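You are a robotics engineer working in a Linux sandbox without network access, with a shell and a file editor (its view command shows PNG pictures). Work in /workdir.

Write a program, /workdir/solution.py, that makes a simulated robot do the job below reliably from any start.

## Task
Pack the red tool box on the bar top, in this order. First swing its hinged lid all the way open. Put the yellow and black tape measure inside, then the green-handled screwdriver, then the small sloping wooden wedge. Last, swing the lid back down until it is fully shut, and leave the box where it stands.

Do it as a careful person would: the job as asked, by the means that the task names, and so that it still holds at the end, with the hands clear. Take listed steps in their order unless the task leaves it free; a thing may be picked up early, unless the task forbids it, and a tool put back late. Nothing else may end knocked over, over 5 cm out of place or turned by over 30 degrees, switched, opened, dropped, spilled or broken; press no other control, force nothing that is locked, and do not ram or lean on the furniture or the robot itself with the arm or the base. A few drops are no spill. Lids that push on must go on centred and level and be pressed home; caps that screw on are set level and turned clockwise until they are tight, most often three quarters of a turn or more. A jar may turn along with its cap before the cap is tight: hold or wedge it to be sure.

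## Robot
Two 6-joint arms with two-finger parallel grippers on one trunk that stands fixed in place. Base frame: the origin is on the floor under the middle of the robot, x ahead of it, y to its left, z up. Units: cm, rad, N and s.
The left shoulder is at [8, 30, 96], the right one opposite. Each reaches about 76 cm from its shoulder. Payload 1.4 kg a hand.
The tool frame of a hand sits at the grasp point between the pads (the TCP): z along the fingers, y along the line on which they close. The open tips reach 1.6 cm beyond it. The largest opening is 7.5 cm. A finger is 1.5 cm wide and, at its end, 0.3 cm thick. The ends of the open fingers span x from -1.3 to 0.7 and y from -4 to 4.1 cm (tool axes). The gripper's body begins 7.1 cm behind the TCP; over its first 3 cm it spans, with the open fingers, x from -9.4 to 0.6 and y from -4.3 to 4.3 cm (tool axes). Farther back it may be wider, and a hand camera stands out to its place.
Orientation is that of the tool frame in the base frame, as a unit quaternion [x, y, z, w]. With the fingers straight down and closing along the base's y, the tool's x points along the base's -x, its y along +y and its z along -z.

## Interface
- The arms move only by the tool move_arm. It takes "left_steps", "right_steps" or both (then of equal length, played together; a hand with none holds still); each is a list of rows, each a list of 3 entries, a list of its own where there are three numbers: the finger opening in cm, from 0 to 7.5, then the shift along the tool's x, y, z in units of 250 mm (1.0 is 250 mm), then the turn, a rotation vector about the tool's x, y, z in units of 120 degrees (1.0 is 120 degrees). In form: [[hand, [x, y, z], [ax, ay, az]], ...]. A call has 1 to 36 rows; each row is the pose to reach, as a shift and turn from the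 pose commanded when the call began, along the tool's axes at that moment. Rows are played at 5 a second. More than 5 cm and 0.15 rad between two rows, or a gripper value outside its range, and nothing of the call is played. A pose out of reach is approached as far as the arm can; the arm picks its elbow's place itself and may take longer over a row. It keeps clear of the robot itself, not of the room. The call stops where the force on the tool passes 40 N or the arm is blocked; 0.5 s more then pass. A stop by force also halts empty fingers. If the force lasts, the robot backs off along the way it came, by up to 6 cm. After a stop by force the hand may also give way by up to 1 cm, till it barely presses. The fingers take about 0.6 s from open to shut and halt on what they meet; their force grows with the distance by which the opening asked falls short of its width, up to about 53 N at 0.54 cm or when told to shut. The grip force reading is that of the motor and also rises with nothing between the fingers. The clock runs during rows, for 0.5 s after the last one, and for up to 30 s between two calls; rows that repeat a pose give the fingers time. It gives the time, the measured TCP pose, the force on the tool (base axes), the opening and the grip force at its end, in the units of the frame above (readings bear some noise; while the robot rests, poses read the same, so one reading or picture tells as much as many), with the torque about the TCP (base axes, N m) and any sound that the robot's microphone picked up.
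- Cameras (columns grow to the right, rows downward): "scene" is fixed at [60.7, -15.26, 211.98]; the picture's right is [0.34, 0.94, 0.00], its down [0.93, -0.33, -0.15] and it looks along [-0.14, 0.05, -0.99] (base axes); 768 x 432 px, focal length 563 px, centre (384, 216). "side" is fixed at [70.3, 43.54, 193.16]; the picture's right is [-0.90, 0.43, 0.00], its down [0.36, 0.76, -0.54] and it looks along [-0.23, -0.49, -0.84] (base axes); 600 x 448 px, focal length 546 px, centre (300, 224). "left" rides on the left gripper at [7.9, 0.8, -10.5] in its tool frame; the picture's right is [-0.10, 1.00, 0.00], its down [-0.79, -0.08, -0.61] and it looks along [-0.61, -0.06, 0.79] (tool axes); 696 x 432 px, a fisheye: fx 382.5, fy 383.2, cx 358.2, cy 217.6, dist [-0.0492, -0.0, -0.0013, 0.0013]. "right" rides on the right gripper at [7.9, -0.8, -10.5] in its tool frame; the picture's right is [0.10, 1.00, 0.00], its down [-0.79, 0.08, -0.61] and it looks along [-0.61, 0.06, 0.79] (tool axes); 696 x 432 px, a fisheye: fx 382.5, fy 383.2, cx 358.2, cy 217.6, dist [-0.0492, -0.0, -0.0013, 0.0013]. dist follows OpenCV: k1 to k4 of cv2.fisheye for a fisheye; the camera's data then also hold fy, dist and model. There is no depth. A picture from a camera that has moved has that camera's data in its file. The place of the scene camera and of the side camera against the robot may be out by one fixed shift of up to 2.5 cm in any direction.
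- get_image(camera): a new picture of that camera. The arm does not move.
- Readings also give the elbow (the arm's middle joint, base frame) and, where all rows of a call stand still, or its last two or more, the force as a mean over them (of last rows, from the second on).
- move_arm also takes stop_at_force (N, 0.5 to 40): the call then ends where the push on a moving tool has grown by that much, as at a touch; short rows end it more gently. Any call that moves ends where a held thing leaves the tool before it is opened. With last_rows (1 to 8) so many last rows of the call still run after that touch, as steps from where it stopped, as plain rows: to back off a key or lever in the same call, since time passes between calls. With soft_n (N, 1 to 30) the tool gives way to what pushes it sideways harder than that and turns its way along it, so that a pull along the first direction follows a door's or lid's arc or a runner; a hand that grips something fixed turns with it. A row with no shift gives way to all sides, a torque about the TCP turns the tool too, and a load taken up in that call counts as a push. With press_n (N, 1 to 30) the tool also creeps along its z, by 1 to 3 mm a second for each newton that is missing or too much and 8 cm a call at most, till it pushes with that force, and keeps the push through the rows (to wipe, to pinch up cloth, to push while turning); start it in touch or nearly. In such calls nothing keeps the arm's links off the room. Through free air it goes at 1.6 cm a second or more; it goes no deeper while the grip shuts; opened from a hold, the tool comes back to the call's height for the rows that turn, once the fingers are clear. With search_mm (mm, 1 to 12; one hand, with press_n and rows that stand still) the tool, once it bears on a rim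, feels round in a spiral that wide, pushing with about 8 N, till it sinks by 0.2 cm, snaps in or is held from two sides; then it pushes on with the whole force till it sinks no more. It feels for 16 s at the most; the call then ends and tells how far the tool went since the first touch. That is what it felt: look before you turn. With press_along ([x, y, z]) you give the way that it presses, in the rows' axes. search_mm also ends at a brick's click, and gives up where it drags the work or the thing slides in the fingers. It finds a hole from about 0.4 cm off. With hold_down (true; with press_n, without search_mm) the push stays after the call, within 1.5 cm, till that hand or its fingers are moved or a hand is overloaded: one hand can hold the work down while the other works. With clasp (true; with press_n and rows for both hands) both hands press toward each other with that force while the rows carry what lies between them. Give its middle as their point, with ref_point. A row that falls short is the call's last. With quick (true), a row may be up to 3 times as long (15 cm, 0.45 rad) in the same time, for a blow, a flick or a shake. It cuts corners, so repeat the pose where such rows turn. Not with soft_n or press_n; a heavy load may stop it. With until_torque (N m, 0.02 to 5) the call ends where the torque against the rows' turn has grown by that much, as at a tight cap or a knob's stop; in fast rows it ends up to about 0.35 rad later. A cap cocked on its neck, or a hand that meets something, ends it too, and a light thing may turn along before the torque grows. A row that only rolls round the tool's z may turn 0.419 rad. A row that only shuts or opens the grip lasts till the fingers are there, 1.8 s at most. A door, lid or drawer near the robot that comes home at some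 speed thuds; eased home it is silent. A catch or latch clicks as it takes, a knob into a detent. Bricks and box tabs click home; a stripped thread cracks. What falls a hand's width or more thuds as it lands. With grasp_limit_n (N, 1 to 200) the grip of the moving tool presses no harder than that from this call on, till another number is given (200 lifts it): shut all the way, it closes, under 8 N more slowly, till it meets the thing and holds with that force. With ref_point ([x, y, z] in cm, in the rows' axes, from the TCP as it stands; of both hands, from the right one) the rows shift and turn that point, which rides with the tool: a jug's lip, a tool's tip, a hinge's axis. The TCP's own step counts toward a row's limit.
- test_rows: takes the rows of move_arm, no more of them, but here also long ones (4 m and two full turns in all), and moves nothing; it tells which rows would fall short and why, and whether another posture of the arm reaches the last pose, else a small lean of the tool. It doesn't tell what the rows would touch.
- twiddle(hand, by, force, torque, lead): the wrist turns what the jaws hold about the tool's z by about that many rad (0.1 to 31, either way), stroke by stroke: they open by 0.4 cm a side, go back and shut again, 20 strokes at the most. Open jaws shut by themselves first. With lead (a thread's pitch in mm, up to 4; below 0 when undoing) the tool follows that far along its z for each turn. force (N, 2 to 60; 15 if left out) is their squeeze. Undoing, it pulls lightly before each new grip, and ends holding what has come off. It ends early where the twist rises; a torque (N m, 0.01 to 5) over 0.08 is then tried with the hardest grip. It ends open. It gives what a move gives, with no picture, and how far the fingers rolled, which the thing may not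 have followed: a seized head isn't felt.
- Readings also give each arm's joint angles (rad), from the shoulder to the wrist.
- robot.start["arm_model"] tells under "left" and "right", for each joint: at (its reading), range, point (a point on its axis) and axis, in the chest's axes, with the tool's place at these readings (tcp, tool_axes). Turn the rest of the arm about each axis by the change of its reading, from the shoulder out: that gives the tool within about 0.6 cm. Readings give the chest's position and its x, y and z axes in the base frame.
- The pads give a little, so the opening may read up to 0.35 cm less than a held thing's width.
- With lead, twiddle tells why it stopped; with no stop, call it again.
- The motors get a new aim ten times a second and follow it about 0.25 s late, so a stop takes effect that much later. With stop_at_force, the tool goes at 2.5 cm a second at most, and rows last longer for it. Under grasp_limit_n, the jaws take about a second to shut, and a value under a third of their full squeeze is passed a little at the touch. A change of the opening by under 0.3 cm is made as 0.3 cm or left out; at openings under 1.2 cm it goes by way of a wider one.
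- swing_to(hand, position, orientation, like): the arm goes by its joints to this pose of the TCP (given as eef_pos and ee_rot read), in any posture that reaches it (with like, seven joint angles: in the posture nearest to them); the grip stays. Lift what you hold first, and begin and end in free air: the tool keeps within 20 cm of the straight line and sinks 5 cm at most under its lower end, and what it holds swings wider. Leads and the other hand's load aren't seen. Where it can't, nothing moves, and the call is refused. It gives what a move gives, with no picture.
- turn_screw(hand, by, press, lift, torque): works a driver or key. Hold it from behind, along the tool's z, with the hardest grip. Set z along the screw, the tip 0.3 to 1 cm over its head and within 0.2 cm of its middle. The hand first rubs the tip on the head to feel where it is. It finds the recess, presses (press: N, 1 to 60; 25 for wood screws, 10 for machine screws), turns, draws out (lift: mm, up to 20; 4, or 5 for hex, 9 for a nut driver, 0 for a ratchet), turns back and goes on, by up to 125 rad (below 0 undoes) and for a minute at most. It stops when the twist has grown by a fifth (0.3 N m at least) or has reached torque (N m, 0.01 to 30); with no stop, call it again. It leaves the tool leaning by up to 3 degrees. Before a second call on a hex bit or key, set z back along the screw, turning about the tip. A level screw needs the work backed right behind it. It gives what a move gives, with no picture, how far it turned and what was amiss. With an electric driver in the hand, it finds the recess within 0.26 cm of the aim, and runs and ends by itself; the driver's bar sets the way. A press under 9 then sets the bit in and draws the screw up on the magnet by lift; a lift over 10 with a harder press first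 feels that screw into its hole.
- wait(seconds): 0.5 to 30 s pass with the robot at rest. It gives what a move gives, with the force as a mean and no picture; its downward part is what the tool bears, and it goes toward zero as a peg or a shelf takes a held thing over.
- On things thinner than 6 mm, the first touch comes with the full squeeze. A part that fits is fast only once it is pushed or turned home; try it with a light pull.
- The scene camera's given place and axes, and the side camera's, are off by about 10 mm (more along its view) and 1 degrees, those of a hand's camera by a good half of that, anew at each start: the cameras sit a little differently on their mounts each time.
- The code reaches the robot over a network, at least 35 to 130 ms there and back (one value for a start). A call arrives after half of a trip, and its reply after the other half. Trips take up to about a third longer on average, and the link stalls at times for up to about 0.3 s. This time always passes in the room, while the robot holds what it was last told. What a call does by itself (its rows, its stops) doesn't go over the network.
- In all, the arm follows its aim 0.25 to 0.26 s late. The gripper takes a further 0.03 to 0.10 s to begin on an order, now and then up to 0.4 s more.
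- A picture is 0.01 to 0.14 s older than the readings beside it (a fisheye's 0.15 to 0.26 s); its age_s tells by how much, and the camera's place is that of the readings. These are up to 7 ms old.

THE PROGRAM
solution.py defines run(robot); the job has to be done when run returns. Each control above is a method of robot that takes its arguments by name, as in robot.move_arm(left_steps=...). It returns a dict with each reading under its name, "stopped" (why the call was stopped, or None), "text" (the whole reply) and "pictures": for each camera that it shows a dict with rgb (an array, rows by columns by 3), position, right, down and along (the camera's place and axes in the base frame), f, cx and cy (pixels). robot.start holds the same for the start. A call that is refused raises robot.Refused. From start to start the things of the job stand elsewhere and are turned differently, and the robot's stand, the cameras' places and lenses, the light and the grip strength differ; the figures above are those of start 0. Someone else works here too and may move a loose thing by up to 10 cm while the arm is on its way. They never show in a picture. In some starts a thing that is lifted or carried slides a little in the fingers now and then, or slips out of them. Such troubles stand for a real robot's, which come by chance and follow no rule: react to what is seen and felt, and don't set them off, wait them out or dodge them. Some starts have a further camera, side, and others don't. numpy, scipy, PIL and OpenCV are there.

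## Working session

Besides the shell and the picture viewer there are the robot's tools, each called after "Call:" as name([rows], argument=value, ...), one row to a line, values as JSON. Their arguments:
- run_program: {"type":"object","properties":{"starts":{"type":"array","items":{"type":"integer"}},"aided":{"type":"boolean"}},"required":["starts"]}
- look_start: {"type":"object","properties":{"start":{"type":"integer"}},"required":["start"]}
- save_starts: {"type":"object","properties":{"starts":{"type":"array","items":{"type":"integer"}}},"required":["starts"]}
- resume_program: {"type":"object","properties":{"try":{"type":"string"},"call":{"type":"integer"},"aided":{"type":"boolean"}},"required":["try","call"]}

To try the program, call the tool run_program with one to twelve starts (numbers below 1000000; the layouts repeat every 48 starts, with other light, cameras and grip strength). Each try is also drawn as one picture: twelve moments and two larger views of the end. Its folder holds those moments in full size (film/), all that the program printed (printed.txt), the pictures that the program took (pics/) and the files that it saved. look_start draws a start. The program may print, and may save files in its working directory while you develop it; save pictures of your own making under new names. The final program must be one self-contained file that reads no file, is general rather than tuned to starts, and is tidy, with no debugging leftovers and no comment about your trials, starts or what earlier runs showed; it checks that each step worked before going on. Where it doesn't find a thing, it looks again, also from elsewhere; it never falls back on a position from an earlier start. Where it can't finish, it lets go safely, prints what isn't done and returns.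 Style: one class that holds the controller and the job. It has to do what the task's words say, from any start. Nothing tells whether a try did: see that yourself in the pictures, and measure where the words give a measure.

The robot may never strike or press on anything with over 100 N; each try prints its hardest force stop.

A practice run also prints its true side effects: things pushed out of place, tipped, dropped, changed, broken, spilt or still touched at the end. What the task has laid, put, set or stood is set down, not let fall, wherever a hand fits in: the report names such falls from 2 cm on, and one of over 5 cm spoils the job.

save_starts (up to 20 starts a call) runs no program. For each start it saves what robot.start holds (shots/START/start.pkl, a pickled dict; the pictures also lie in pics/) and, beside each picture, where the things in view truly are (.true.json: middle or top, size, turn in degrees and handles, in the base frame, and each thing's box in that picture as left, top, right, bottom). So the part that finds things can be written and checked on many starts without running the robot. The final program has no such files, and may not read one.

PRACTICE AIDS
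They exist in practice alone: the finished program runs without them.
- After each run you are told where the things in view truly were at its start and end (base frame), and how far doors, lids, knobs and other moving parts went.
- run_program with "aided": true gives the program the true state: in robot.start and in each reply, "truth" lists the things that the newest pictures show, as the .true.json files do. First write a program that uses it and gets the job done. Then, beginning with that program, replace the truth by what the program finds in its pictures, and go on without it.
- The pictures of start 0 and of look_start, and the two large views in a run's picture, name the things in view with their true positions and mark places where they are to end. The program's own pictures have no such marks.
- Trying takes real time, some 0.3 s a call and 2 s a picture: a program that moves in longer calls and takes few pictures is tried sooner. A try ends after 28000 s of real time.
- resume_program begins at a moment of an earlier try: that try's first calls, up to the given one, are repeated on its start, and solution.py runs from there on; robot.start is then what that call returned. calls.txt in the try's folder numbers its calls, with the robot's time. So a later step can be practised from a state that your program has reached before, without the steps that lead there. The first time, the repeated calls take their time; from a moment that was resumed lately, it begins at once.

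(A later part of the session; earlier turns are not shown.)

Call:
run_program(starts=[480000,481813,483626,485439,487252,489065,490878,492691,494504,496317,498130,499943])

```text
start 480000: the program ran to its end; ended at 427 s after 175 calls; force stops 0; side effects: none; picture: runs/037_start480000/film.png
truly, at the start (base frame, cm): tool box lid middle [52.9, -6.2, 106.2], turned to -0.0 degrees (shut 0.0, open 105.0); tape measure middle [37.5, 29.4, 91.7], turned 143.0 degrees; tool box middle [53.0, -6.3, 95.6], turned -150.0 degrees; cross head screwdriver middle [56.5, -47.1, 90.8], turned -34.0 degrees; pine wedge middle [38.4, 10.0, 92.0], turned 30.0 degrees; tape measure lock middle [33.1, 31.2, 91.7], slid to 0.0 (shut 0.0, open 1.3); tape hook middle [36.2, 34.8, 91.7], slid to -0.0 (shut 0.0, open 60.0); cooler door lock middle [30.1, -52.0, 85.1], turned to 0.0 degrees (shut 90.0, open 0.0); dishwasher start button middle [30.0, 38.0, 81.9], slid to -0.0 (shut 0.0, open 0.2); cancel button middle [30.0, 47.5, 81.5], slid to -0.0 (shut 0.0, open 0.2); rinse program button middle [30.0, 52.5, 81.5], slid to -0.0 (shut 0.0, open 0.2); rapid program button middle [30.0, 54.8, 81.5], slid to -0.0 (shut 0.0, open 0.2); glass program button middle [30.0, 57.2, 81.5], slid to -0.0 (shut 0.0, open 0.2); pine lath middle [58.8, 47.5, 89.7], turned -97.0 degrees; eco program button middle [30.0, 59.5, 81.5], slid to -0.0 (shut 0.0, open 0.2); normal program button middle [30.0, 61.8, 81.5], slid to -0.0 (shut 0.0, open 0.2)
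truly, at the end (base frame, cm): tool box lid middle [53.0, -6.3, 106.2], turned to -0.0 degrees (shut 0.0, open 105.0); tape measure middle [60.7, -1.9, 92.1], turned -175.0 degrees; tool box middle [53.0, -6.3, 95.6], turned -150.0 degrees; cross head screwdriver middle [58.8, -9.3, 91.2], turned 22.0 degrees; pine wedge middle [49.6, -6.6, 92.4], turned 19.0 degrees; cooler door lock middle [30.1, -52.0, 85.1], turned to 0.0 degrees (shut 90.0, open 0.0); pine lath middle [58.8, 47.5, 89.7], turned -97.0 degrees
truly, parts that move: tool box lid turns from 0 (shut) to 105 (open) degrees: -0 at the start, -0 to 105 on the way, -0 at the end; tape measure lock slides from 0 (shut) to 13 (open) mm: 0 at the start, 0 to 0 on the way, 0 at the end; tape hook slides from 0 (shut) to 600 (open) mm: -0 at the start, -0 to -0 on the way, -0 at the end; cooler door lock turns from 90 (shut) to 0 (open) degrees: 0 at the start, 0 to 0 on the way, 0 at the end; dishwasher start button slides from 0 (shut) to 2 (open) mm: -0 at the start, -0 to -0 on the way, -0 at the end; cancel button slides from 0 (shut) to 2 (open) mm: -0 at the start, -0 to -0 on the way, -0 at the end; rinse program button slides from 0 (shut) to 2 (open) mm: -0 at the start, -0 to -0 on the way, -0 at the end; rapid program button slides from 0 (shut) to 2 (open) mm: -0 at the start, -0 to -0 on the way, -0 at the end
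Done: the box is packed and shut.

start 481813: the program ran to its end; ended at 414 s after 174 calls; force stops 0; side effects: none; picture: runs/037_start481813/film.png
truly, at the start (base frame, cm): tool box lid middle [59.5, 2.1, 106.2], turned to -0.0 degrees (shut 0.0, open 105.0); tape measure middle [59.4, 38.3, 91.7], turned 5.0 degrees; tool box middle [59.6, 2.0, 95.6], turned -150.0 degrees; cross head screwdriver middle [62.8, -39.0, 90.8], turned -37.0 degrees; pine wedge middle [45.0, 18.3, 92.0], turned 30.0 degrees; cooler door lock middle [40.1, -27.0, 85.1], turned to 0.0 degrees (shut 90.0, open 0.0); tape hook middle [64.0, 35.2, 91.7], slid to -0.0 (shut 0.0, open 60.0); mixer bottle middle [58.0, -22.0, 70.4], turned -50.0 degrees; tape measure lock middle [63.9, 39.9, 91.7], slid to 0.0 (shut 0.0, open 1.3); dishwasher start button middle [40.0, 63.0, 81.9], slid to -0.0 (shut 0.0, open 0.2); drink can middle [62.9, -30.3, 65.4], turned -90.0 degrees; cooler can door middle [42.2, -26.4, 49.4], turned to 0.0 degrees (shut 0.0, open 100.0); beer bottle middle [61.1, 12.2, 64.9], turned -90.0 degrees; cancel button middle [40.0, 72.5, 81.5], slid to -0.0 (shut 0.0, open 0.2)
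truly, at the end (base frame, cm): tool box lid middle [59.7, 1.9, 106.2], turned to -0.0 degrees (shut 0.0, open 105.0); tape measure middle [65.6, 6.4, 92.1], turned 12.0 degrees; tool box middle [59.8, 1.8, 95.6], turned -150.0 degrees; cross head screwdriver middle [66.6, -0.3, 91.2], turned 28.0 degrees; pine wedge middle [55.9, 1.5, 92.4], turned 13.0 degrees; cooler door lock middle [40.1, -27.0, 85.1], turned to 0.0 degrees (shut 90.0, open 0.0)
truly, parts that move: tool box lid turns from 0 (shut) to 105 (open) degrees: -0 at the start, -0 to 105 on the way, -0 at the end; cooler door lock turns from 90 (shut) to 0 (open) degrees: 0 at the start, 0 to 0 on the way, 0 at the end; tape hook slides from 0 (shut) to 600 (open) mm: -0 at the start, -0 to -0 on the way, -0 at the end; tape measure lock slides from 0 (shut) to 13 (open) mm: 0 at the start, 0 to 0 on the way, 0 at the end; dishwasher start button slides from 0 (shut) to 2 (open) mm: -0 at the start, -0 to -0 on the way, -0 at the end; cooler can door turns from 0 (shut) to 100 (open) degrees: 0 at the start, 0 to 0 on the way, 0 at the end; cancel button slides from 0 (shut) to 2 (open) mm: -0 at the start, -0 to -0 on the way, -0 at the end; cooler top wine rack slides from 0 (shut) to 300 (open) mm: 0 at the start, 0 to 0 on the way, 0 at the end
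Done: the box is packed and shut.

start 483626: the program ran to its end; ended at 566 s after 245 calls; force stops 0; side effects: none; picture: runs/037_start483626/film.png
truly, at the start (base frame, cm): tool box lid middle [67.9, -8.1, 106.2], turned to -0.0 degrees (shut 0.0, open 105.0); tape measure middle [51.2, 31.4, 91.7], turned -107.0 degrees; tool box middle [68.0, -8.2, 95.6], turned -150.0 degrees; cross head screwdriver middle [75.7, -38.2, 90.8], turned -33.0 degrees; pine wedge middle [53.4, 8.1, 92.0], turned 30.0 degrees; dishwasher start button middle [45.0, 33.0, 81.9], slid to -0.0 (shut 0.0, open 0.2); tape hook middle [46.5, 28.3, 91.7], slid to -0.0 (shut 0.0, open 60.0); tape measure lock middle [50.9, 26.6, 91.7], slid to 0.0 (shut 0.0, open 1.3); rinse program button middle [45.0, 47.5, 81.5], slid to -0.0 (shut 0.0, open 0.2); rapid program button middle [45.0, 49.8, 81.5], slid to -0.0 (shut 0.0, open 0.2); glass program button middle [45.0, 52.2, 81.5], slid to -0.0 (shut 0.0, open 0.2); cooler door lock middle [45.1, -57.0, 85.1], turned to 0.0 degrees (shut 90.0, open 0.0); eco program button middle [45.0, 54.5, 81.5], slid to -0.0 (shut 0.0, open 0.2); normal program button middle [45.0, 56.8, 81.5], slid to -0.0 (shut 0.0, open 0.2); heavy program button middle [45.0, 59.2, 81.5], slid to -0.0 (shut 0.0, open 0.2); cooler top wine rack middle [74.4, -27.2, 71.0], slid to 0.0 (shut 0.0, open 30.0)
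truly, at the end (base frame, cm): tool box lid middle [68.0, -8.1, 106.2], turned to -0.0 degrees (shut 0.0, open 105.0); tape measure middle [71.8, -10.9, 92.1], turned -161.0 degrees; tool box middle [68.0, -8.2, 95.6], turned -150.0 degrees; cross head screwdriver middle [70.7, -1.5, 91.2], turned 22.0 degrees; pine wedge middle [62.6, -15.2, 92.4], turned -14.0 degrees; dishwasher start button middle [45.0, 33.0, 81.9], slid to -0.0 (shut 0.0, open 0.2); cancel button middle [45.0, 42.5, 81.5], slid to -0.0 (shut 0.0, open 0.2); rinse program button middle [45.0, 47.5, 81.5], slid to -0.0 (shut 0.0, open 0.2); rapid program button middle [45.0, 49.8, 81.5], slid to -0.0 (shut 0.0, open 0.2); cooler door lock middle [45.1, -57.0, 85.1], turned to 0.0 degrees (shut 90.0, open 0.0); glass program button middle [45.0, 52.2, 81.5], slid to -0.0 (shut 0.0, open 0.2); eco program button middle [45.0, 54.5, 81.5], slid to -0.0 (shut 0.0, open 0.2); normal program button middle [45.0, 56.8, 81.5], slid to -0.0 (shut 0.0, open 0.2); heavy program button middle [45.0, 59.2, 81.5], slid to -0.0 (shut 0.0, open 0.2)
truly, parts that move: tool box lid turns from 0 (shut) to 105 (open) degrees: -0 at the start, -0 to 105 on the way, -0 at the end; dishwasher start button slides from 0 (shut) to 2 (open) mm: -0 at the start, -0 to -0 on the way, -0 at the end; tape hook slides from 0 (shut) to 600 (open) mm: -0 at the start, -0 to -0 on the way, -0 at the end; tape measure lock slides from 0 (shut) to 13 (open) mm: 0 at the start, 0 to 0.1 on the way, 0 at the end; rinse program button slides from 0 (shut) to 2 (open) mm: -0 at the start, -0 to -0 on the way, -0 at the end; rapid program button slides from 0 (shut) to 2 (open) mm: -0 at the start, -0 to -0 on the way, -0 at the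 end; glass program button slides from 0 (shut) to 2 (open) mm: -0 at the start, -0 to -0 on the way, -0 at the end; cooler door lock turns from 90 (shut) to 0 (open) degrees: 0 at the start, 0 to 0 on the way, 0 at the end
Done: the box is packed and shut.

start 485439: the program ran to its end; ended at 555 s after 238 calls; force stops 0; side effects: none; picture: runs/037_start485439/film.png
truly, at the start (base frame, cm): tool box lid middle [67.9, -4.7, 106.2], turned to -0.0 degrees (shut 0.0, open 105.0); tape measure middle [63.7, 34.3, 91.7], turned -108.0 degrees; tool box middle [68.0, -4.8, 95.6], turned -150.0 degrees; cross head screwdriver middle [73.5, -38.4, 90.8], turned 11.0 degrees; pine wedge middle [53.4, 11.5, 92.0], turned 30.0 degrees; cooler door lock middle [45.1, -27.0, 85.1], turned to 0.0 degrees (shut 90.0, open 0.0); tape measure lock middle [63.4, 29.5, 91.7], slid to 0.0 (shut 0.0, open 1.3); dishwasher start button middle [45.0, 63.0, 81.9], slid to -0.0 (shut 0.0, open 0.2); cooler can door middle [47.2, -26.4, 49.4], turned to 0.0 degrees (shut 0.0, open 100.0); cancel button middle [45.0, 72.5, 81.5], slid to -0.0 (shut 0.0, open 0.2)
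truly, at the end (base frame, cm): tool box lid middle [68.0, -4.8, 106.2], turned to -0.0 degrees (shut 0.0, open 105.0); tape measure middle [57.5, -13.2, 92.1], turned -152.0 degrees; tool box middle [68.1, -4.9, 95.6], turned -150.0 degrees; cross head screwdriver middle [72.4, -0.2, 91.2], turned 14.0 degrees; pine wedge middle [65.7, -7.4, 92.4], turned -1.0 degrees; cooler door lock middle [45.1, -27.0, 85.1], turned to 0.0 degrees (shut 90.0, open 0.0); tape measure lock middle [53.9, -16.4, 92.1], slid to 0.0 (shut 0.0, open 1.3); dishwasher start button middle [45.0, 63.0, 81.9], slid to -0.0 (shut 0.0, open 0.2)
truly, parts that move: tool box lid turns from 0 (shut) to 105 (open) degrees: -0 at the start, -0 to 105 on the way, -0 at the end; cooler door lock turns from 90 (shut) to 0 (open) degrees: 0 at the start, 0 to 0 on the way, 0 at the end; tape measure lock slides from 0 (shut) to 13 (open) mm: 0 at the start, 0 to 0 on the way, 0 at the end; dishwasher start button slides from 0 (shut) to 2 (open) mm: -0 at the start, -0 to -0 on the way, -0 at the end; cooler can door turns from 0 (shut) to 100 (open) degrees: 0 at the start, 0 to 0 on the way, 0 at the end; cancel button slides from 0 (shut) to 2 (open) mm: -0 at the start, -0 to -0 on the way, -0 at the end; tape hook slides from 0 (shut) to 600 (open) mm: -0 at the start, -0 to -0 on the way, -0 at the end; cooler top wine rack slides from 0 (shut) to 300 (open) mm: 0 at the start, 0 to 0 on the way, 0 at the end
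Done: the box is packed and shut.

start 487252: the program ran to its end; ended at 434 s after 173 calls; force stops 0; side effects: none; picture: runs/037_start487252/film.png
truly, at the start (base frame, cm): tool box lid middle [62.9, 1.0, 106.2], turned to -0.0 degrees (shut 0.0, open 105.0); tape measure middle [43.9, 28.7, 91.7], turned 49.0 degrees; tool box middle [63.0, 0.9, 95.6], turned -150.0 degrees; cross head screwdriver middle [49.1, -37.3, 90.8], turned -18.0 degrees; pine wedge middle [48.4, 17.1, 92.0], turned 30.0 degrees; cooler door lock middle [40.1, -22.0, 85.1], turned to 0.0 degrees (shut 90.0, open 0.0); tape measure lock middle [46.0, 33.0, 91.7], slid to 0.0 (shut 0.0, open 1.3); tape hook middle [49.3, 29.7, 91.7], slid to -0.0 (shut 0.0, open 60.0); mixer bottle middle [58.0, -17.0, 70.4], turned -50.0 degrees; dishwasher start button middle [40.0, 68.0, 81.9], slid to -0.0 (shut 0.0, open 0.2); drink can middle [62.9, -25.3, 65.4], turned -90.0 degrees; cooler can door middle [42.2, -21.4, 49.4], turned to 0.0 degrees (shut 0.0, open 100.0)
truly, at the end (base frame, cm): tool box lid middle [63.0, 1.0, 106.2], turned to -0.0 degrees (shut 0.0, open 105.0); tape measure middle [67.5, 3.7, 92.1], turned 10.0 degrees; tool box middle [63.0, 0.9, 95.6], turned -150.0 degrees; cross head screwdriver middle [71.5, -1.1, 91.2], turned 23.0 degrees; pine wedge middle [56.6, -4.2, 92.4], turned 39.0 degrees; cooler door lock middle [40.1, -22.0, 85.1], turned to 0.0 degrees (shut 90.0, open 0.0)
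truly, parts that move: tool box lid turns from 0 (shut) to 105 (open) degrees: -0 at the start, -0 to 105 on the way, -0 at the end; cooler door lock turns from 90 (shut) to 0 (open) degrees: 0 at the start, 0 to 0 on the way, 0 at the end; tape measure lock slides from 0 (shut) to 13 (open) mm: 0 at the start, 0 to 0 on the way, 0 at the end; tape hook slides from 0 (shut) to 600 (open) mm: -0 at the start, -0 to -0 on the way, -0 at the end; dishwasher start button slides from 0 (shut) to 2 (open) mm: -0 at the start, -0 to -0 on the way, -0 at the end; cooler can door turns from 0 (shut) to 100 (open) degrees: 0 at the start, 0 to 0 on the way, 0 at the end; cooler top wine rack slides from 0 (shut) to 300 (open) mm: 0 at the start, 0 to 0 on the way, 0 at the end; cooler fourth wine rack slides from 0 (shut) to 300 (open) mm: 0 at the start, 0 to 0 on the way, 0 at the end
Done: the box is packed and shut.

start 489065: the program ran to its end; ended at 462 s after 185 calls; force stops 0; side effects: none; picture: runs/037_start489065/film.png
truly, at the start (base frame, cm): tool box lid middle [62.9, 15.3, 106.2], turned to -0.0 degrees (shut 0.0, open 105.0); tape measure middle [49.4, 43.8, 91.7], turned -53.0 degrees; tool box middle [63.0, 15.2, 95.6], turned -150.0 degrees; cross head screwdriver middle [50.4, -29.9, 90.8], turned -134.0 degrees; pine wedge middle [48.4, 31.5, 92.0], turned 30.0 degrees; cooler door lock middle [40.1, -22.0, 85.1], turned to 0.0 degrees (shut 90.0, open 0.0); tape hook middle [49.1, 38.3, 91.7], slid to -0.0 (shut 0.0, open 60.0); tape measure lock middle [53.1, 40.8, 91.7], slid to 0.0 (shut 0.0, open 1.3); mixer bottle middle [58.0, -17.0, 70.4], turned -50.0 degrees; dishwasher start button middle [40.0, 68.0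, 81.9], slid to -0.0 (shut 0.0, open 0.2); drink can middle [62.9, -25.3, 65.4], turned -90.0 degrees; cooler can door middle [42.2, -21.4, 49.4], turned to 0.0 degrees (shut 0.0, open 100.0)
truly, at the end (base frame, cm): tool box lid middle [62.9, 15.3, 106.2], turned to -0.0 degrees (shut 0.0, open 105.0); tape measure middle [70.4, 20.0, 92.1], turned 10.0 degrees; tool box middle [63.0, 15.2, 95.6], turned -150.0 degrees; cross head screwdriver middle [62.3, 10.2, 91.2], turned -157.0 degrees; pine wedge middle [60.2, 15.6, 92.4], turned 27.0 degrees; cooler door lock middle [40.1, -22.0, 85.1], turned to 0.0 degrees (shut 90.0, open 0.0)
truly, parts that move: tool box lid turns from 0 (shut) to 105 (open) degrees: -0 at the start, -0 to 105 on the way, -0 at the end; cooler door lock turns from 90 (shut) to 0 (open) degrees: 0 at the start, 0 to 0 on the way, 0 at the end; tape hook slides from 0 (shut) to 600 (open) mm: -0 at the start, -0 to -0 on the way, -0 at the end; tape measure lock slides from 0 (shut) to 13 (open) mm: 0 at the start, 0 to 0 on the way, 0 at the end; dishwasher start button slides from 0 (shut) to 2 (open) mm: -0 at the start, -0 to -0 on the way, -0 at the end; cooler can door turns from 0 (shut) to 100 (open) degrees: 0 at the start, 0 to 0 on the way, 0 at the end; cooler top wine rack slides from 0 (shut) to 300 (open) mm: 0 at the start, 0 to 0 on the way, 0 at the end; cancel button slides from 0 (shut) to 2 (open) mm: -0 at the start, -0 to -0 on the way, -0 at the end
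Done: the box is packed and shut.

start 490878: the program ran to its end; ended at 454 s after 194 calls; force stops 0; side effects: none; picture: runs/037_start490878/film.png
truly, at the start (base frame, cm): tool box lid middle [57.9, 5.8, 106.2], turned to -0.0 degrees (shut 0.0, open 105.0); tape measure middle [53.3, 33.1, 91.7], turned -57.0 degrees; tool box middle [58.0, 5.7, 95.6], turned -150.0 degrees; cross head screwdriver middle [51.4, -30.5, 90.8], turned -90.0 degrees; pine wedge middle [43.4, 22.0, 92.0], turned 30.0 degrees; cooler door lock middle [35.1, -27.0, 85.1], turned to 0.0 degrees (shut 90.0, open 0.0); tape hook middle [52.7, 27.6, 91.7], slid to -0.0 (shut 0.0, open 60.0); tape measure lock middle [56.8, 29.9, 91.7], slid to 0.0 (shut 0.0, open 1.3); mixer bottle middle [53.0, -22.0, 70.4], turned -50.0 degrees; dishwasher start button middle [35.0, 63.0, 81.9], slid to -0.0 (shut 0.0, open 0.2); drink can middle [57.9, -30.3, 65.4], turned -90.0 degrees; cooler can door middle [37.2, -26.4, 49.4], turned to 0.0 degrees (shut 0.0, open 100.0); beer bottle middle [56.1, 12.2, 64.9], turned -90.0 degrees
truly, at the end (base frame, cm): tool box lid middle [57.9, 5.8, 106.2], turned to -0.0 degrees (shut 0.0, open 105.0); tape measure middle [66.0, 10.6, 92.1], turned 12.0 degrees; tool box middle [58.0, 5.7, 95.6], turned -150.0 degrees; cross head screwdriver middle [51.0, 7.3, 91.2], turned -157.0 degrees; pine wedge middle [55.6, 2.2, 92.4], turned -1.0 degrees; cooler door lock middle [35.1, -27.0, 85.1], turned to 0.0 degrees (shut 90.0, open 0.0)
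truly, parts that move: tool box lid turns from 0 (shut) to 105 (open) degrees: -0 at the start, -0 to 105 on the way, -0 at the end; cooler door lock turns from 90 (shut) to 0 (open) degrees: 0 at the start, 0 to 0 on the way, 0 at the end; tape hook slides from 0 (shut) to 600 (open) mm: -0 at the start, -0 to -0 on the way, -0 at the end; tape measure lock slides from 0 (shut) to 13 (open) mm: 0 at the start, 0 to 0 on the way, 0 at the end; dishwasher start button slides from 0 (shut) to 2 (open) mm: -0 at the start, -0 to -0 on the way, -0 at the end; cooler can door turns from 0 (shut) to 100 (open) degrees: 0 at the start, 0 to 0 on the way, 0 at the end; cooler top wine rack slides from 0 (shut) to 300 (open) mm: 0 at the start, 0 to 0 on the way, 0 at the end; half driven screw slides from 0 (shut) to 16 (open) mm: 9.6 at the start, 9.6 to 9.6 on the way, 9.6 at the end
Done: the box is packed and shut.

start 492691: the program ran to its end; ended at 458 s after 192 calls; force stops 0; side effects: none; picture: runs/037_start492691/film.png
truly, at the start (base frame, cm): tool box lid middle [57.9, 0.5, 106.2], turned to -0.0 degrees (shut 0.0, open 105.0); tape measure middle [48.6, 43.4, 91.7], turned 152.0 degrees; tool box middle [58.0, 0.4, 95.6], turned -150.0 degrees; cross head screwdriver middle [51.2, -44.9, 90.8], turned -44.0 degrees; pine wedge middle [43.4, 16.7, 92.0], turned 30.0 degrees; cooler door lock middle [35.1, -32.0, 85.1], turned to 0.0 degrees (shut 90.0, open 0.0); tape measure lock middle [43.9, 44.5, 91.7], slid to 0.0 (shut 0.0, open 1.3); tape hook middle [46.4, 48.6, 91.7], slid to -0.0 (shut 0.0, open 60.0); dishwasher start button middle [35.0, 58.0, 81.9], slid to -0.0 (shut 0.0, open 0.2); mixer bottle middle [53.0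, -27.0, 70.4], turned -50.0 degrees; drink can middle [57.9, -35.3, 65.4], turned -90.0 degrees; cancel button middle [35.0, 67.5, 81.5], slid to -0.0 (shut 0.0, open 0.2); cooler can door middle [37.2, -31.4, 49.4], turned to 0.0 degrees (shut 0.0, open 100.0); beer bottle middle [56.1, 7.2, 64.9], turned -90.0 degrees
truly, at the end (base frame, cm): tool box lid middle [58.0, 0.4, 106.2], turned to -0.0 degrees (shut 0.0, open 105.0); tape measure middle [62.5, 3.8, 92.1], turned -172.0 degrees; tool box middle [58.1, 0.3, 95.6], turned -150.0 degrees; cross head screwdriver middle [65.8, -0.9, 91.2], turned 22.0 degrees; pine wedge middle [53.3, -0.2, 92.4], turned 67.0 degrees; cooler door lock middle [35.1, -32.0, 85.1], turned to 0.0 degrees (shut 90.0, open 0.0)
truly, parts that move: tool box lid turns from 0 (shut) to 105 (open) degrees: -0 at the start, -0 to 105 on the way, -0 at the end; cooler door lock turns from 90 (shut) to 0 (open) degrees: 0 at the start, 0 to 0 on the way, 0 at the end; tape measure lock slides from 0 (shut) to 13 (open) mm: 0 at the start, 0 to 0 on the way, 0 at the end; tape hook slides from 0 (shut) to 600 (open) mm: -0 at the start, -0 to -0 on the way, -0 at the end; dishwasher start button slides from 0 (shut) to 2 (open) mm: -0 at the start, -0 to -0 on the way, -0 at the end; cancel button slides from 0 (shut) to 2 (open) mm: -0 at the start, -0 to -0 on the way, -0 at the end; cooler can door turns from 0 (shut) to 100 (open) degrees: 0 at the start, 0 to 0 on the way, 0 at the end; half driven screw slides from 0 (shut) to 16 (open) mm: 9.6 at the start, 9.6 to 9.6 on the way, 9.6 at the end
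Done: the box is packed and shut.

start 494504: the program ran to its end; ended at 453 s after 183 calls; force stops 0; side effects: none; picture: runs/037_start494504/film.png
truly, at the start (base frame, cm): tool box lid middle [57.9, -2.2, 106.2], turned to -0.0 degrees (shut 0.0, open 105.0); tape measure middle [41.3, 27.0, 91.7], turned 111.0 degrees; tool box middle [58.0, -2.3, 95.6], turned -150.0 degrees; cross head screwdriver middle [61.2, -43.5, 90.8], turned -40.0 degrees; pine wedge middle [43.4, 13.9, 92.0], turned 30.0 degrees; cooler door lock middle [35.1, -27.0, 85.1], turned to 0.0 degrees (shut 90.0, open 0.0); tape hook middle [43.0, 32.3, 91.7], slid to -0.0 (shut 0.0, open 60.0); dishwasher start button middle [35.0, 63.0, 81.9], slid to -0.0 (shut 0.0, open 0.2); mixer bottle middle [53.0, -22.0, 70.4], turned -50.0 degrees; drink can middle [57.9, -30.3, 65.4], turned -90.0 degrees; cancel button middle [35.0, 72.5, 81.5], slid to -0.0 (shut 0.0, open 0.2); cooler can door middle [37.2, -26.4, 49.4], turned to 0.0 degrees (shut 0.0, open 100.0)
truly, at the end (base frame, cm): tool box lid middle [58.2, -2.5, 106.2], turned to -0.0 degrees (shut 0.0, open 105.0); tape measure middle [64.5, 1.1, 92.1], turned -171.0 degrees; tool box middle [58.3, -2.6, 95.6], turned -151.0 degrees; cross head screwdriver middle [66.7, -4.1, 91.2], turned 26.0 degrees; pine wedge middle [53.9, -4.3, 92.4], turned 61.0 degrees; cooler door lock middle [35.1, -27.0, 85.1], turned to 0.0 degrees (shut 90.0, open 0.0)
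truly, parts that move: tool box lid turns from 0 (shut) to 105 (open) degrees: -0 at the start, -0 to 105 on the way, -0 at the end; cooler door lock turns from 90 (shut) to 0 (open) degrees: 0 at the start, 0 to 0 on the way, 0 at the end; tape hook slides from 0 (shut) to 600 (open) mm: -0 at the start, -0 to -0 on the way, -0 at the end; dishwasher start button slides from 0 (shut) to 2 (open) mm: -0 at the start, -0 to -0 on the way, -0 at the end; cancel button slides from 0 (shut) to 2 (open) mm: -0 at the start, -0 to -0 on the way, -0 at the end; cooler can door turns from 0 (shut) to 100 (open) degrees: 0 at the start, 0 to 0 on the way, 0 at the end; tape measure lock slides from 0 (shut) to 13 (open) mm: 0 at the start, 0 to 0 on the way, 0 at the end; cooler top wine rack slides from 0 (shut) to 300 (open) mm: 0 at the start, 0 to 0 on the way, 0 at the end
Done: the box is packed and shut.

start 496317: the program ran to its end; ended at 629 s after 270 calls; force stops 0; side effects: none; picture: runs/037_start496317/film.png
truly, at the start (base frame, cm): tool box lid middle [67.9, -3.5, 106.2], turned to -0.0 degrees (shut 0.0, open 105.0); tape measure middle [58.7, 29.5, 91.7], turned 109.0 degrees; tool box middle [68.0, -3.6, 95.6], turned -150.0 degrees; cross head screwdriver middle [60.3, -42.1, 90.8], turned -124.0 degrees; pine wedge middle [53.4, 12.7, 92.0], turned 30.0 degrees; dishwasher start button middle [45.0, 43.0, 81.9], slid to -0.0 (shut 0.0, open 0.2); tape measure lock middle [56.0, 33.5, 91.7], slid to 0.0 (shut 0.0, open 1.3); cooler door lock middle [45.1, -47.0, 85.1], turned to 0.0 degrees (shut 90.0, open 0.0); tape hook middle [60.6, 34.7, 91.7], slid to -0.0 (shut 0.0, open 60.0); cancel button middle [45.0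, 52.5, 81.5], slid to -0.0 (shut 0.0, open 0.2); rinse program button middle [45.0, 57.4, 81.5], slid to -0.0 (shut 0.0, open 0.2); rapid program button middle [45.0, 59.8, 81.5], slid to -0.0 (shut 0.0, open 0.2); glass program button middle [45.0, 62.2, 81.5], slid to -0.0 (shut 0.0, open 0.2); eco program button middle [45.0, 64.5, 81.5], slid to -0.0 (shut 0.0, open 0.2); normal program button middle [45.0, 66.9, 81.5], slid to -0.0 (shut 0.0, open 0.2); heavy program button middle [45.0, 69.2, 81.5], slid to -0.0 (shut 0.0, open 0.2)
truly, at the end (base frame, cm): tool box lid middle [68.1, -3.7, 106.2], turned to -0.0 degrees (shut 0.0, open 105.0); tape measure middle [68.9, -7.7, 92.1], turned -153.0 degrees; tool box middle [68.2, -3.7, 95.7], turned -150.0 degrees; cross head screwdriver middle [60.7, -0.9, 91.2], turned -158.0 degrees; pine wedge middle [60.7, -10.4, 92.4], turned -58.0 degrees; cooler door lock middle [45.1, -47.0, 85.1], turned to 0.0 degrees (shut 90.0, open 0.0); dishwasher start button middle [45.0, 43.0, 81.9], slid to -0.0 (shut 0.0, open 0.2); cancel button middle [45.0, 52.5, 81.5], slid to -0.0 (shut 0.0, open 0.2); rinse program button middle [45.0, 57.4, 81.5], slid to -0.0 (shut 0.0, open 0.2); rapid program button middle [45.0, 59.8, 81.5], slid to -0.0 (shut 0.0, open 0.2); glass program button middle [45.0, 62.2, 81.5], slid to -0.0 (shut 0.0, open 0.2); eco program button middle [45.0, 64.5, 81.5], slid to -0.0 (shut 0.0, open 0.2)
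truly, parts that move: tool box lid turns from 0 (shut) to 105 (open) degrees: -0 at the start, -0 to 105 on the way, -0 at the end; dishwasher start button slides from 0 (shut) to 2 (open) mm: -0 at the start, -0 to -0 on the way, -0 at the end; tape measure lock slides from 0 (shut) to 13 (open) mm: 0 at the start, 0 to 0 on the way, 0 at the end; cooler door lock turns from 90 (shut) to 0 (open) degrees: 0 at the start, 0 to 0 on the way, 0 at the end; tape hook slides from 0 (shut) to 600 (open) mm: -0 at the start, -0 to -0 on the way, -0 at the end; cancel button slides from 0 (shut) to 2 (open) mm: -0 at the start, -0 to -0 on the way, -0 at the end; rinse program button slides from 0 (shut) to 2 (open) mm: -0 at the start, -0 to -0 on the way, -0 at the end; rapid program button slides from 0 (shut) to 2 (open) mm: -0 at the start, -0 to -0 on the way, -0 at the end
Done: the box is packed and shut.

start 498130: the program ran to its end; ended at 513 s after 220 calls; force stops 0; side effects: none; picture: runs/037_start498130/film.png
truly, at the start (base frame, cm): tool box lid middle [62.9, -1.0, 106.2], turned to -0.0 degrees (shut 0.0, open 105.0); tape measure middle [53.7, 26.4, 91.7], turned -132.0 degrees; tool box middle [63.0, -1.1, 95.6], turned -150.0 degrees; cross head screwdriver middle [60.5, -39.6, 90.8], turned -44.0 degrees; pine wedge middle [48.4, 15.2, 92.0], turned 30.0 degrees; cooler door lock middle [40.1, -22.0, 85.1], turned to 0.0 degrees (shut 90.0, open 0.0); tape hook middle [48.2, 25.5, 91.7], slid to -0.0 (shut 0.0, open 60.0); tape measure lock middle [51.5, 22.2, 91.7], slid to 0.0 (shut 0.0, open 1.3); mixer bottle middle [58.0, -17.0, 70.4], turned -50.0 degrees; dishwasher start button middle [40.0, 68.0, 81.9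], slid to -0.0 (shut 0.0, open 0.2); drink can middle [62.9, -25.3, 65.4], turned -90.0 degrees; cooler can door middle [42.2, -21.4, 49.4], turned to 0.0 degrees (shut 0.0, open 100.0)
truly, at the end (base frame, cm): tool box lid middle [62.9, -1.0, 106.2], turned to -0.0 degrees (shut 0.0, open 105.0); tape measure middle [64.4, 0.7, 92.1], turned -174.0 degrees; tool box middle [63.0, -1.1, 95.6], turned -150.0 degrees; cross head screwdriver middle [70.2, -4.0, 91.2], turned 29.0 degrees; pine wedge middle [55.0, -2.5, 92.4], turned 78.0 degrees; cooler door lock middle [40.1, -22.0, 85.1], turned to 0.0 degrees (shut 90.0, open 0.0)
truly, parts that move: tool box lid turns from 0 (shut) to 105 (open) degrees: -0 at the start, -0 to 105 on the way, -0 at the end; cooler door lock turns from 90 (shut) to 0 (open) degrees: 0 at the start, 0 to 0 on the way, 0 at the end; tape hook slides from 0 (shut) to 600 (open) mm: -0 at the start, -0 to -0 on the way, -0 at the end; tape measure lock slides from 0 (shut) to 13 (open) mm: 0 at the start, 0 to 0 on the way, 0 at the end; dishwasher start button slides from 0 (shut) to 2 (open) mm: -0 at the start, -0 to -0 on the way, -0 at the end; cooler can door turns from 0 (shut) to 100 (open) degrees: 0 at the start, 0 to 0 on the way, 0 at the end; cooler top wine rack slides from 0 (shut) to 300 (open) mm: 0 at the start, 0 to 0 on the way, 0 at the end; cooler fourth wine rack slides from 0 (shut) to 300 (open) mm: 0 at the start, 0 to 0 on the way, 0 at the end
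Done: the box is packed and shut.

start 499943: the program ran to its end; ended at 431 s after 185 calls; force stops 0; side effects: none; picture: runs/037_start499943/film.png
truly, at the start (base frame, cm): tool box lid middle [57.9, 13.4, 106.2], turned to -0.0 degrees (shut 0.0, open 105.0); tape measure middle [53.9, 47.6, 91.7], turned -40.0 degrees; tool box middle [58.0, 13.3, 95.6], turned -150.0 degrees; cross head screwdriver middle [56.7, -23.0, 90.8], turned 42.0 degrees; pine wedge middle [43.4, 29.6, 92.0], turned 30.0 degrees; cooler door lock middle [35.1, -27.0, 85.1], turned to 0.0 degrees (shut 90.0, open 0.0); tape hook middle [54.9, 42.2, 91.7], slid to -0.0 (shut 0.0, open 60.0); tape measure lock middle [58.2, 45.6, 91.7], slid to 0.0 (shut 0.0, open 1.3); dishwasher start button middle [35.0, 63.0, 81.9], slid to -0.0 (shut 0.0, open 0.2); cooler can door middle [37.2, -26.4, 49.4], turned to 0.0 degrees (shut 0.0, open 100.0); cancel button middle [35.0, 72.5, 81.5], slid to -0.0 (shut 0.0, open 0.2); plywood offcut middle [67.5, -55.5, 90.4], turned -87.0 degrees
truly, at the end (base frame, cm): tool box lid middle [57.9, 13.4, 106.2], turned to -0.0 degrees (shut 0.0, open 105.0); tape measure middle [67.8, 17.8, 92.1], turned 11.0 degrees; tool box middle [58.0, 13.3, 95.6], turned -150.0 degrees; cross head screwdriver middle [65.4, 11.3, 91.2], turned 18.0 degrees; pine wedge middle [55.0, 13.6, 92.4], turned 33.0 degrees; cooler door lock middle [35.1, -27.0, 85.1], turned to 0.0 degrees (shut 90.0, open 0.0)
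truly, parts that move: tool box lid turns from 0 (shut) to 105 (open) degrees: -0 at the start, -0 to 105 on the way, -0 at the end; cooler door lock turns from 90 (shut) to 0 (open) degrees: 0 at the start, 0 to 0 on the way, 0 at the end; tape hook slides from 0 (shut) to 600 (open) mm: -0 at the start, -0 to -0 on the way, -0 at the end; tape measure lock slides from 0 (shut) to 13 (open) mm: 0 at the start, 0 to 0 on the way, 0 at the end; dishwasher start button slides from 0 (shut) to 2 (open) mm: -0 at the start, -0 to -0 on the way, -0 at the end; cooler can door turns from 0 (shut) to 100 (open) degrees: 0 at the start, 0 to 0 on the way, 0 at the end; cancel button slides from 0 (shut) to 2 (open) mm: -0 at the start, -0 to -0 on the way, -0 at the end; cooler top wine rack slides from 0 (shut) to 300 (open) mm: 0 at the start, 0 to 0 on the way, 0 at the end
Done: the box is packed and shut.
```

View /workdir/runs/037_start483626/film.png

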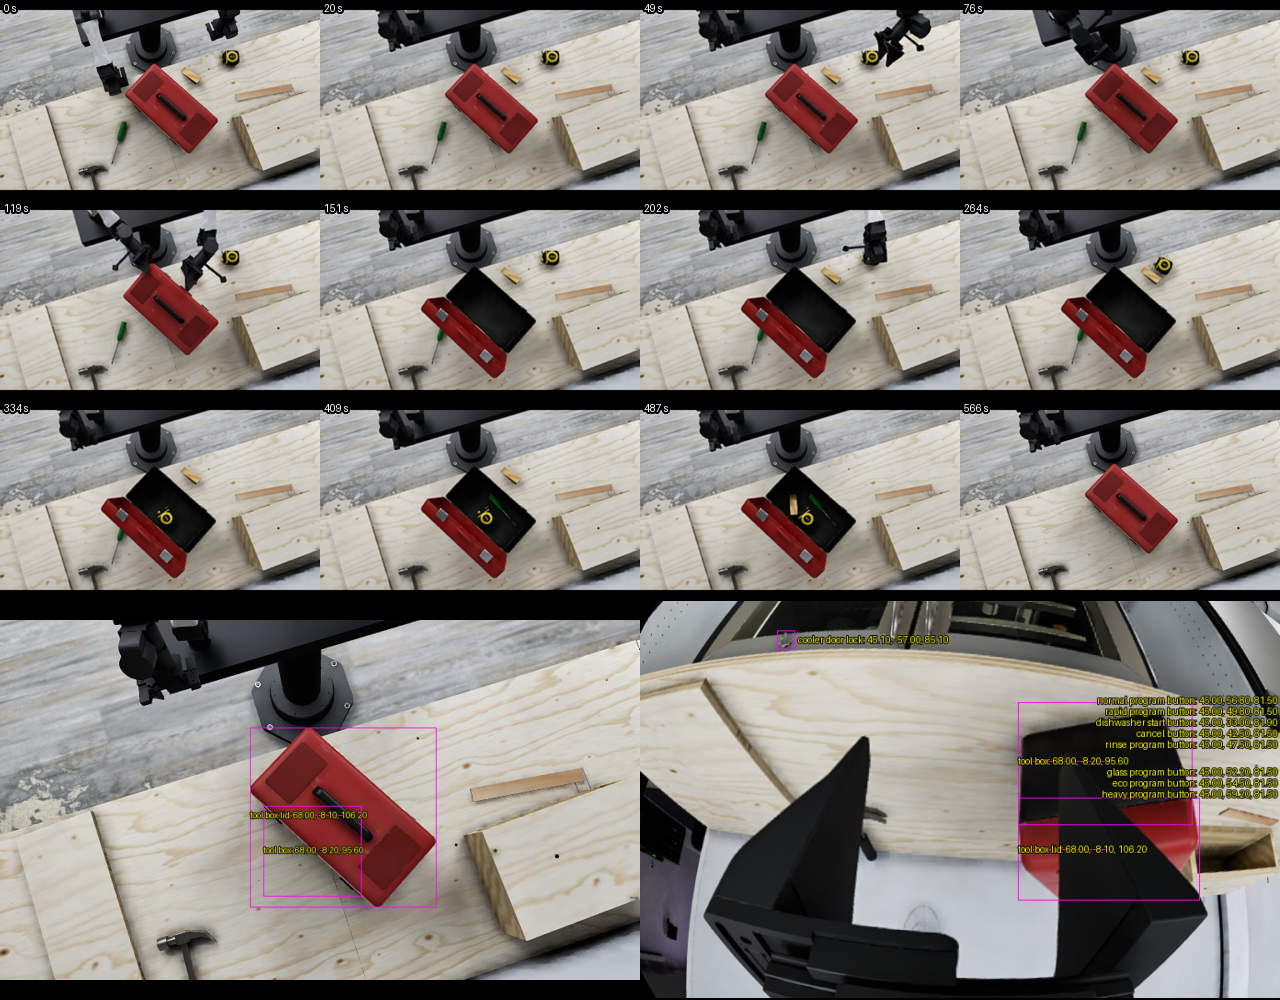

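```bash
cd /workdir && cp solution.py old/solution_final_037.py && ls runs/037_start483626 && head -5 runs/037_start483626/calls.txt | cut -c1-250; grep -il -E "thud|stopped|slip" runs/037_*/calls.txt
```

```text
calls.txt
film
film.png
pics
printed.txt
solution.py
1 0.8 s swing_to
2 2.8 s move_arm
3 3.6 s swing_to
4 5.5 s move_arm
5 8.5 s move_arm
```

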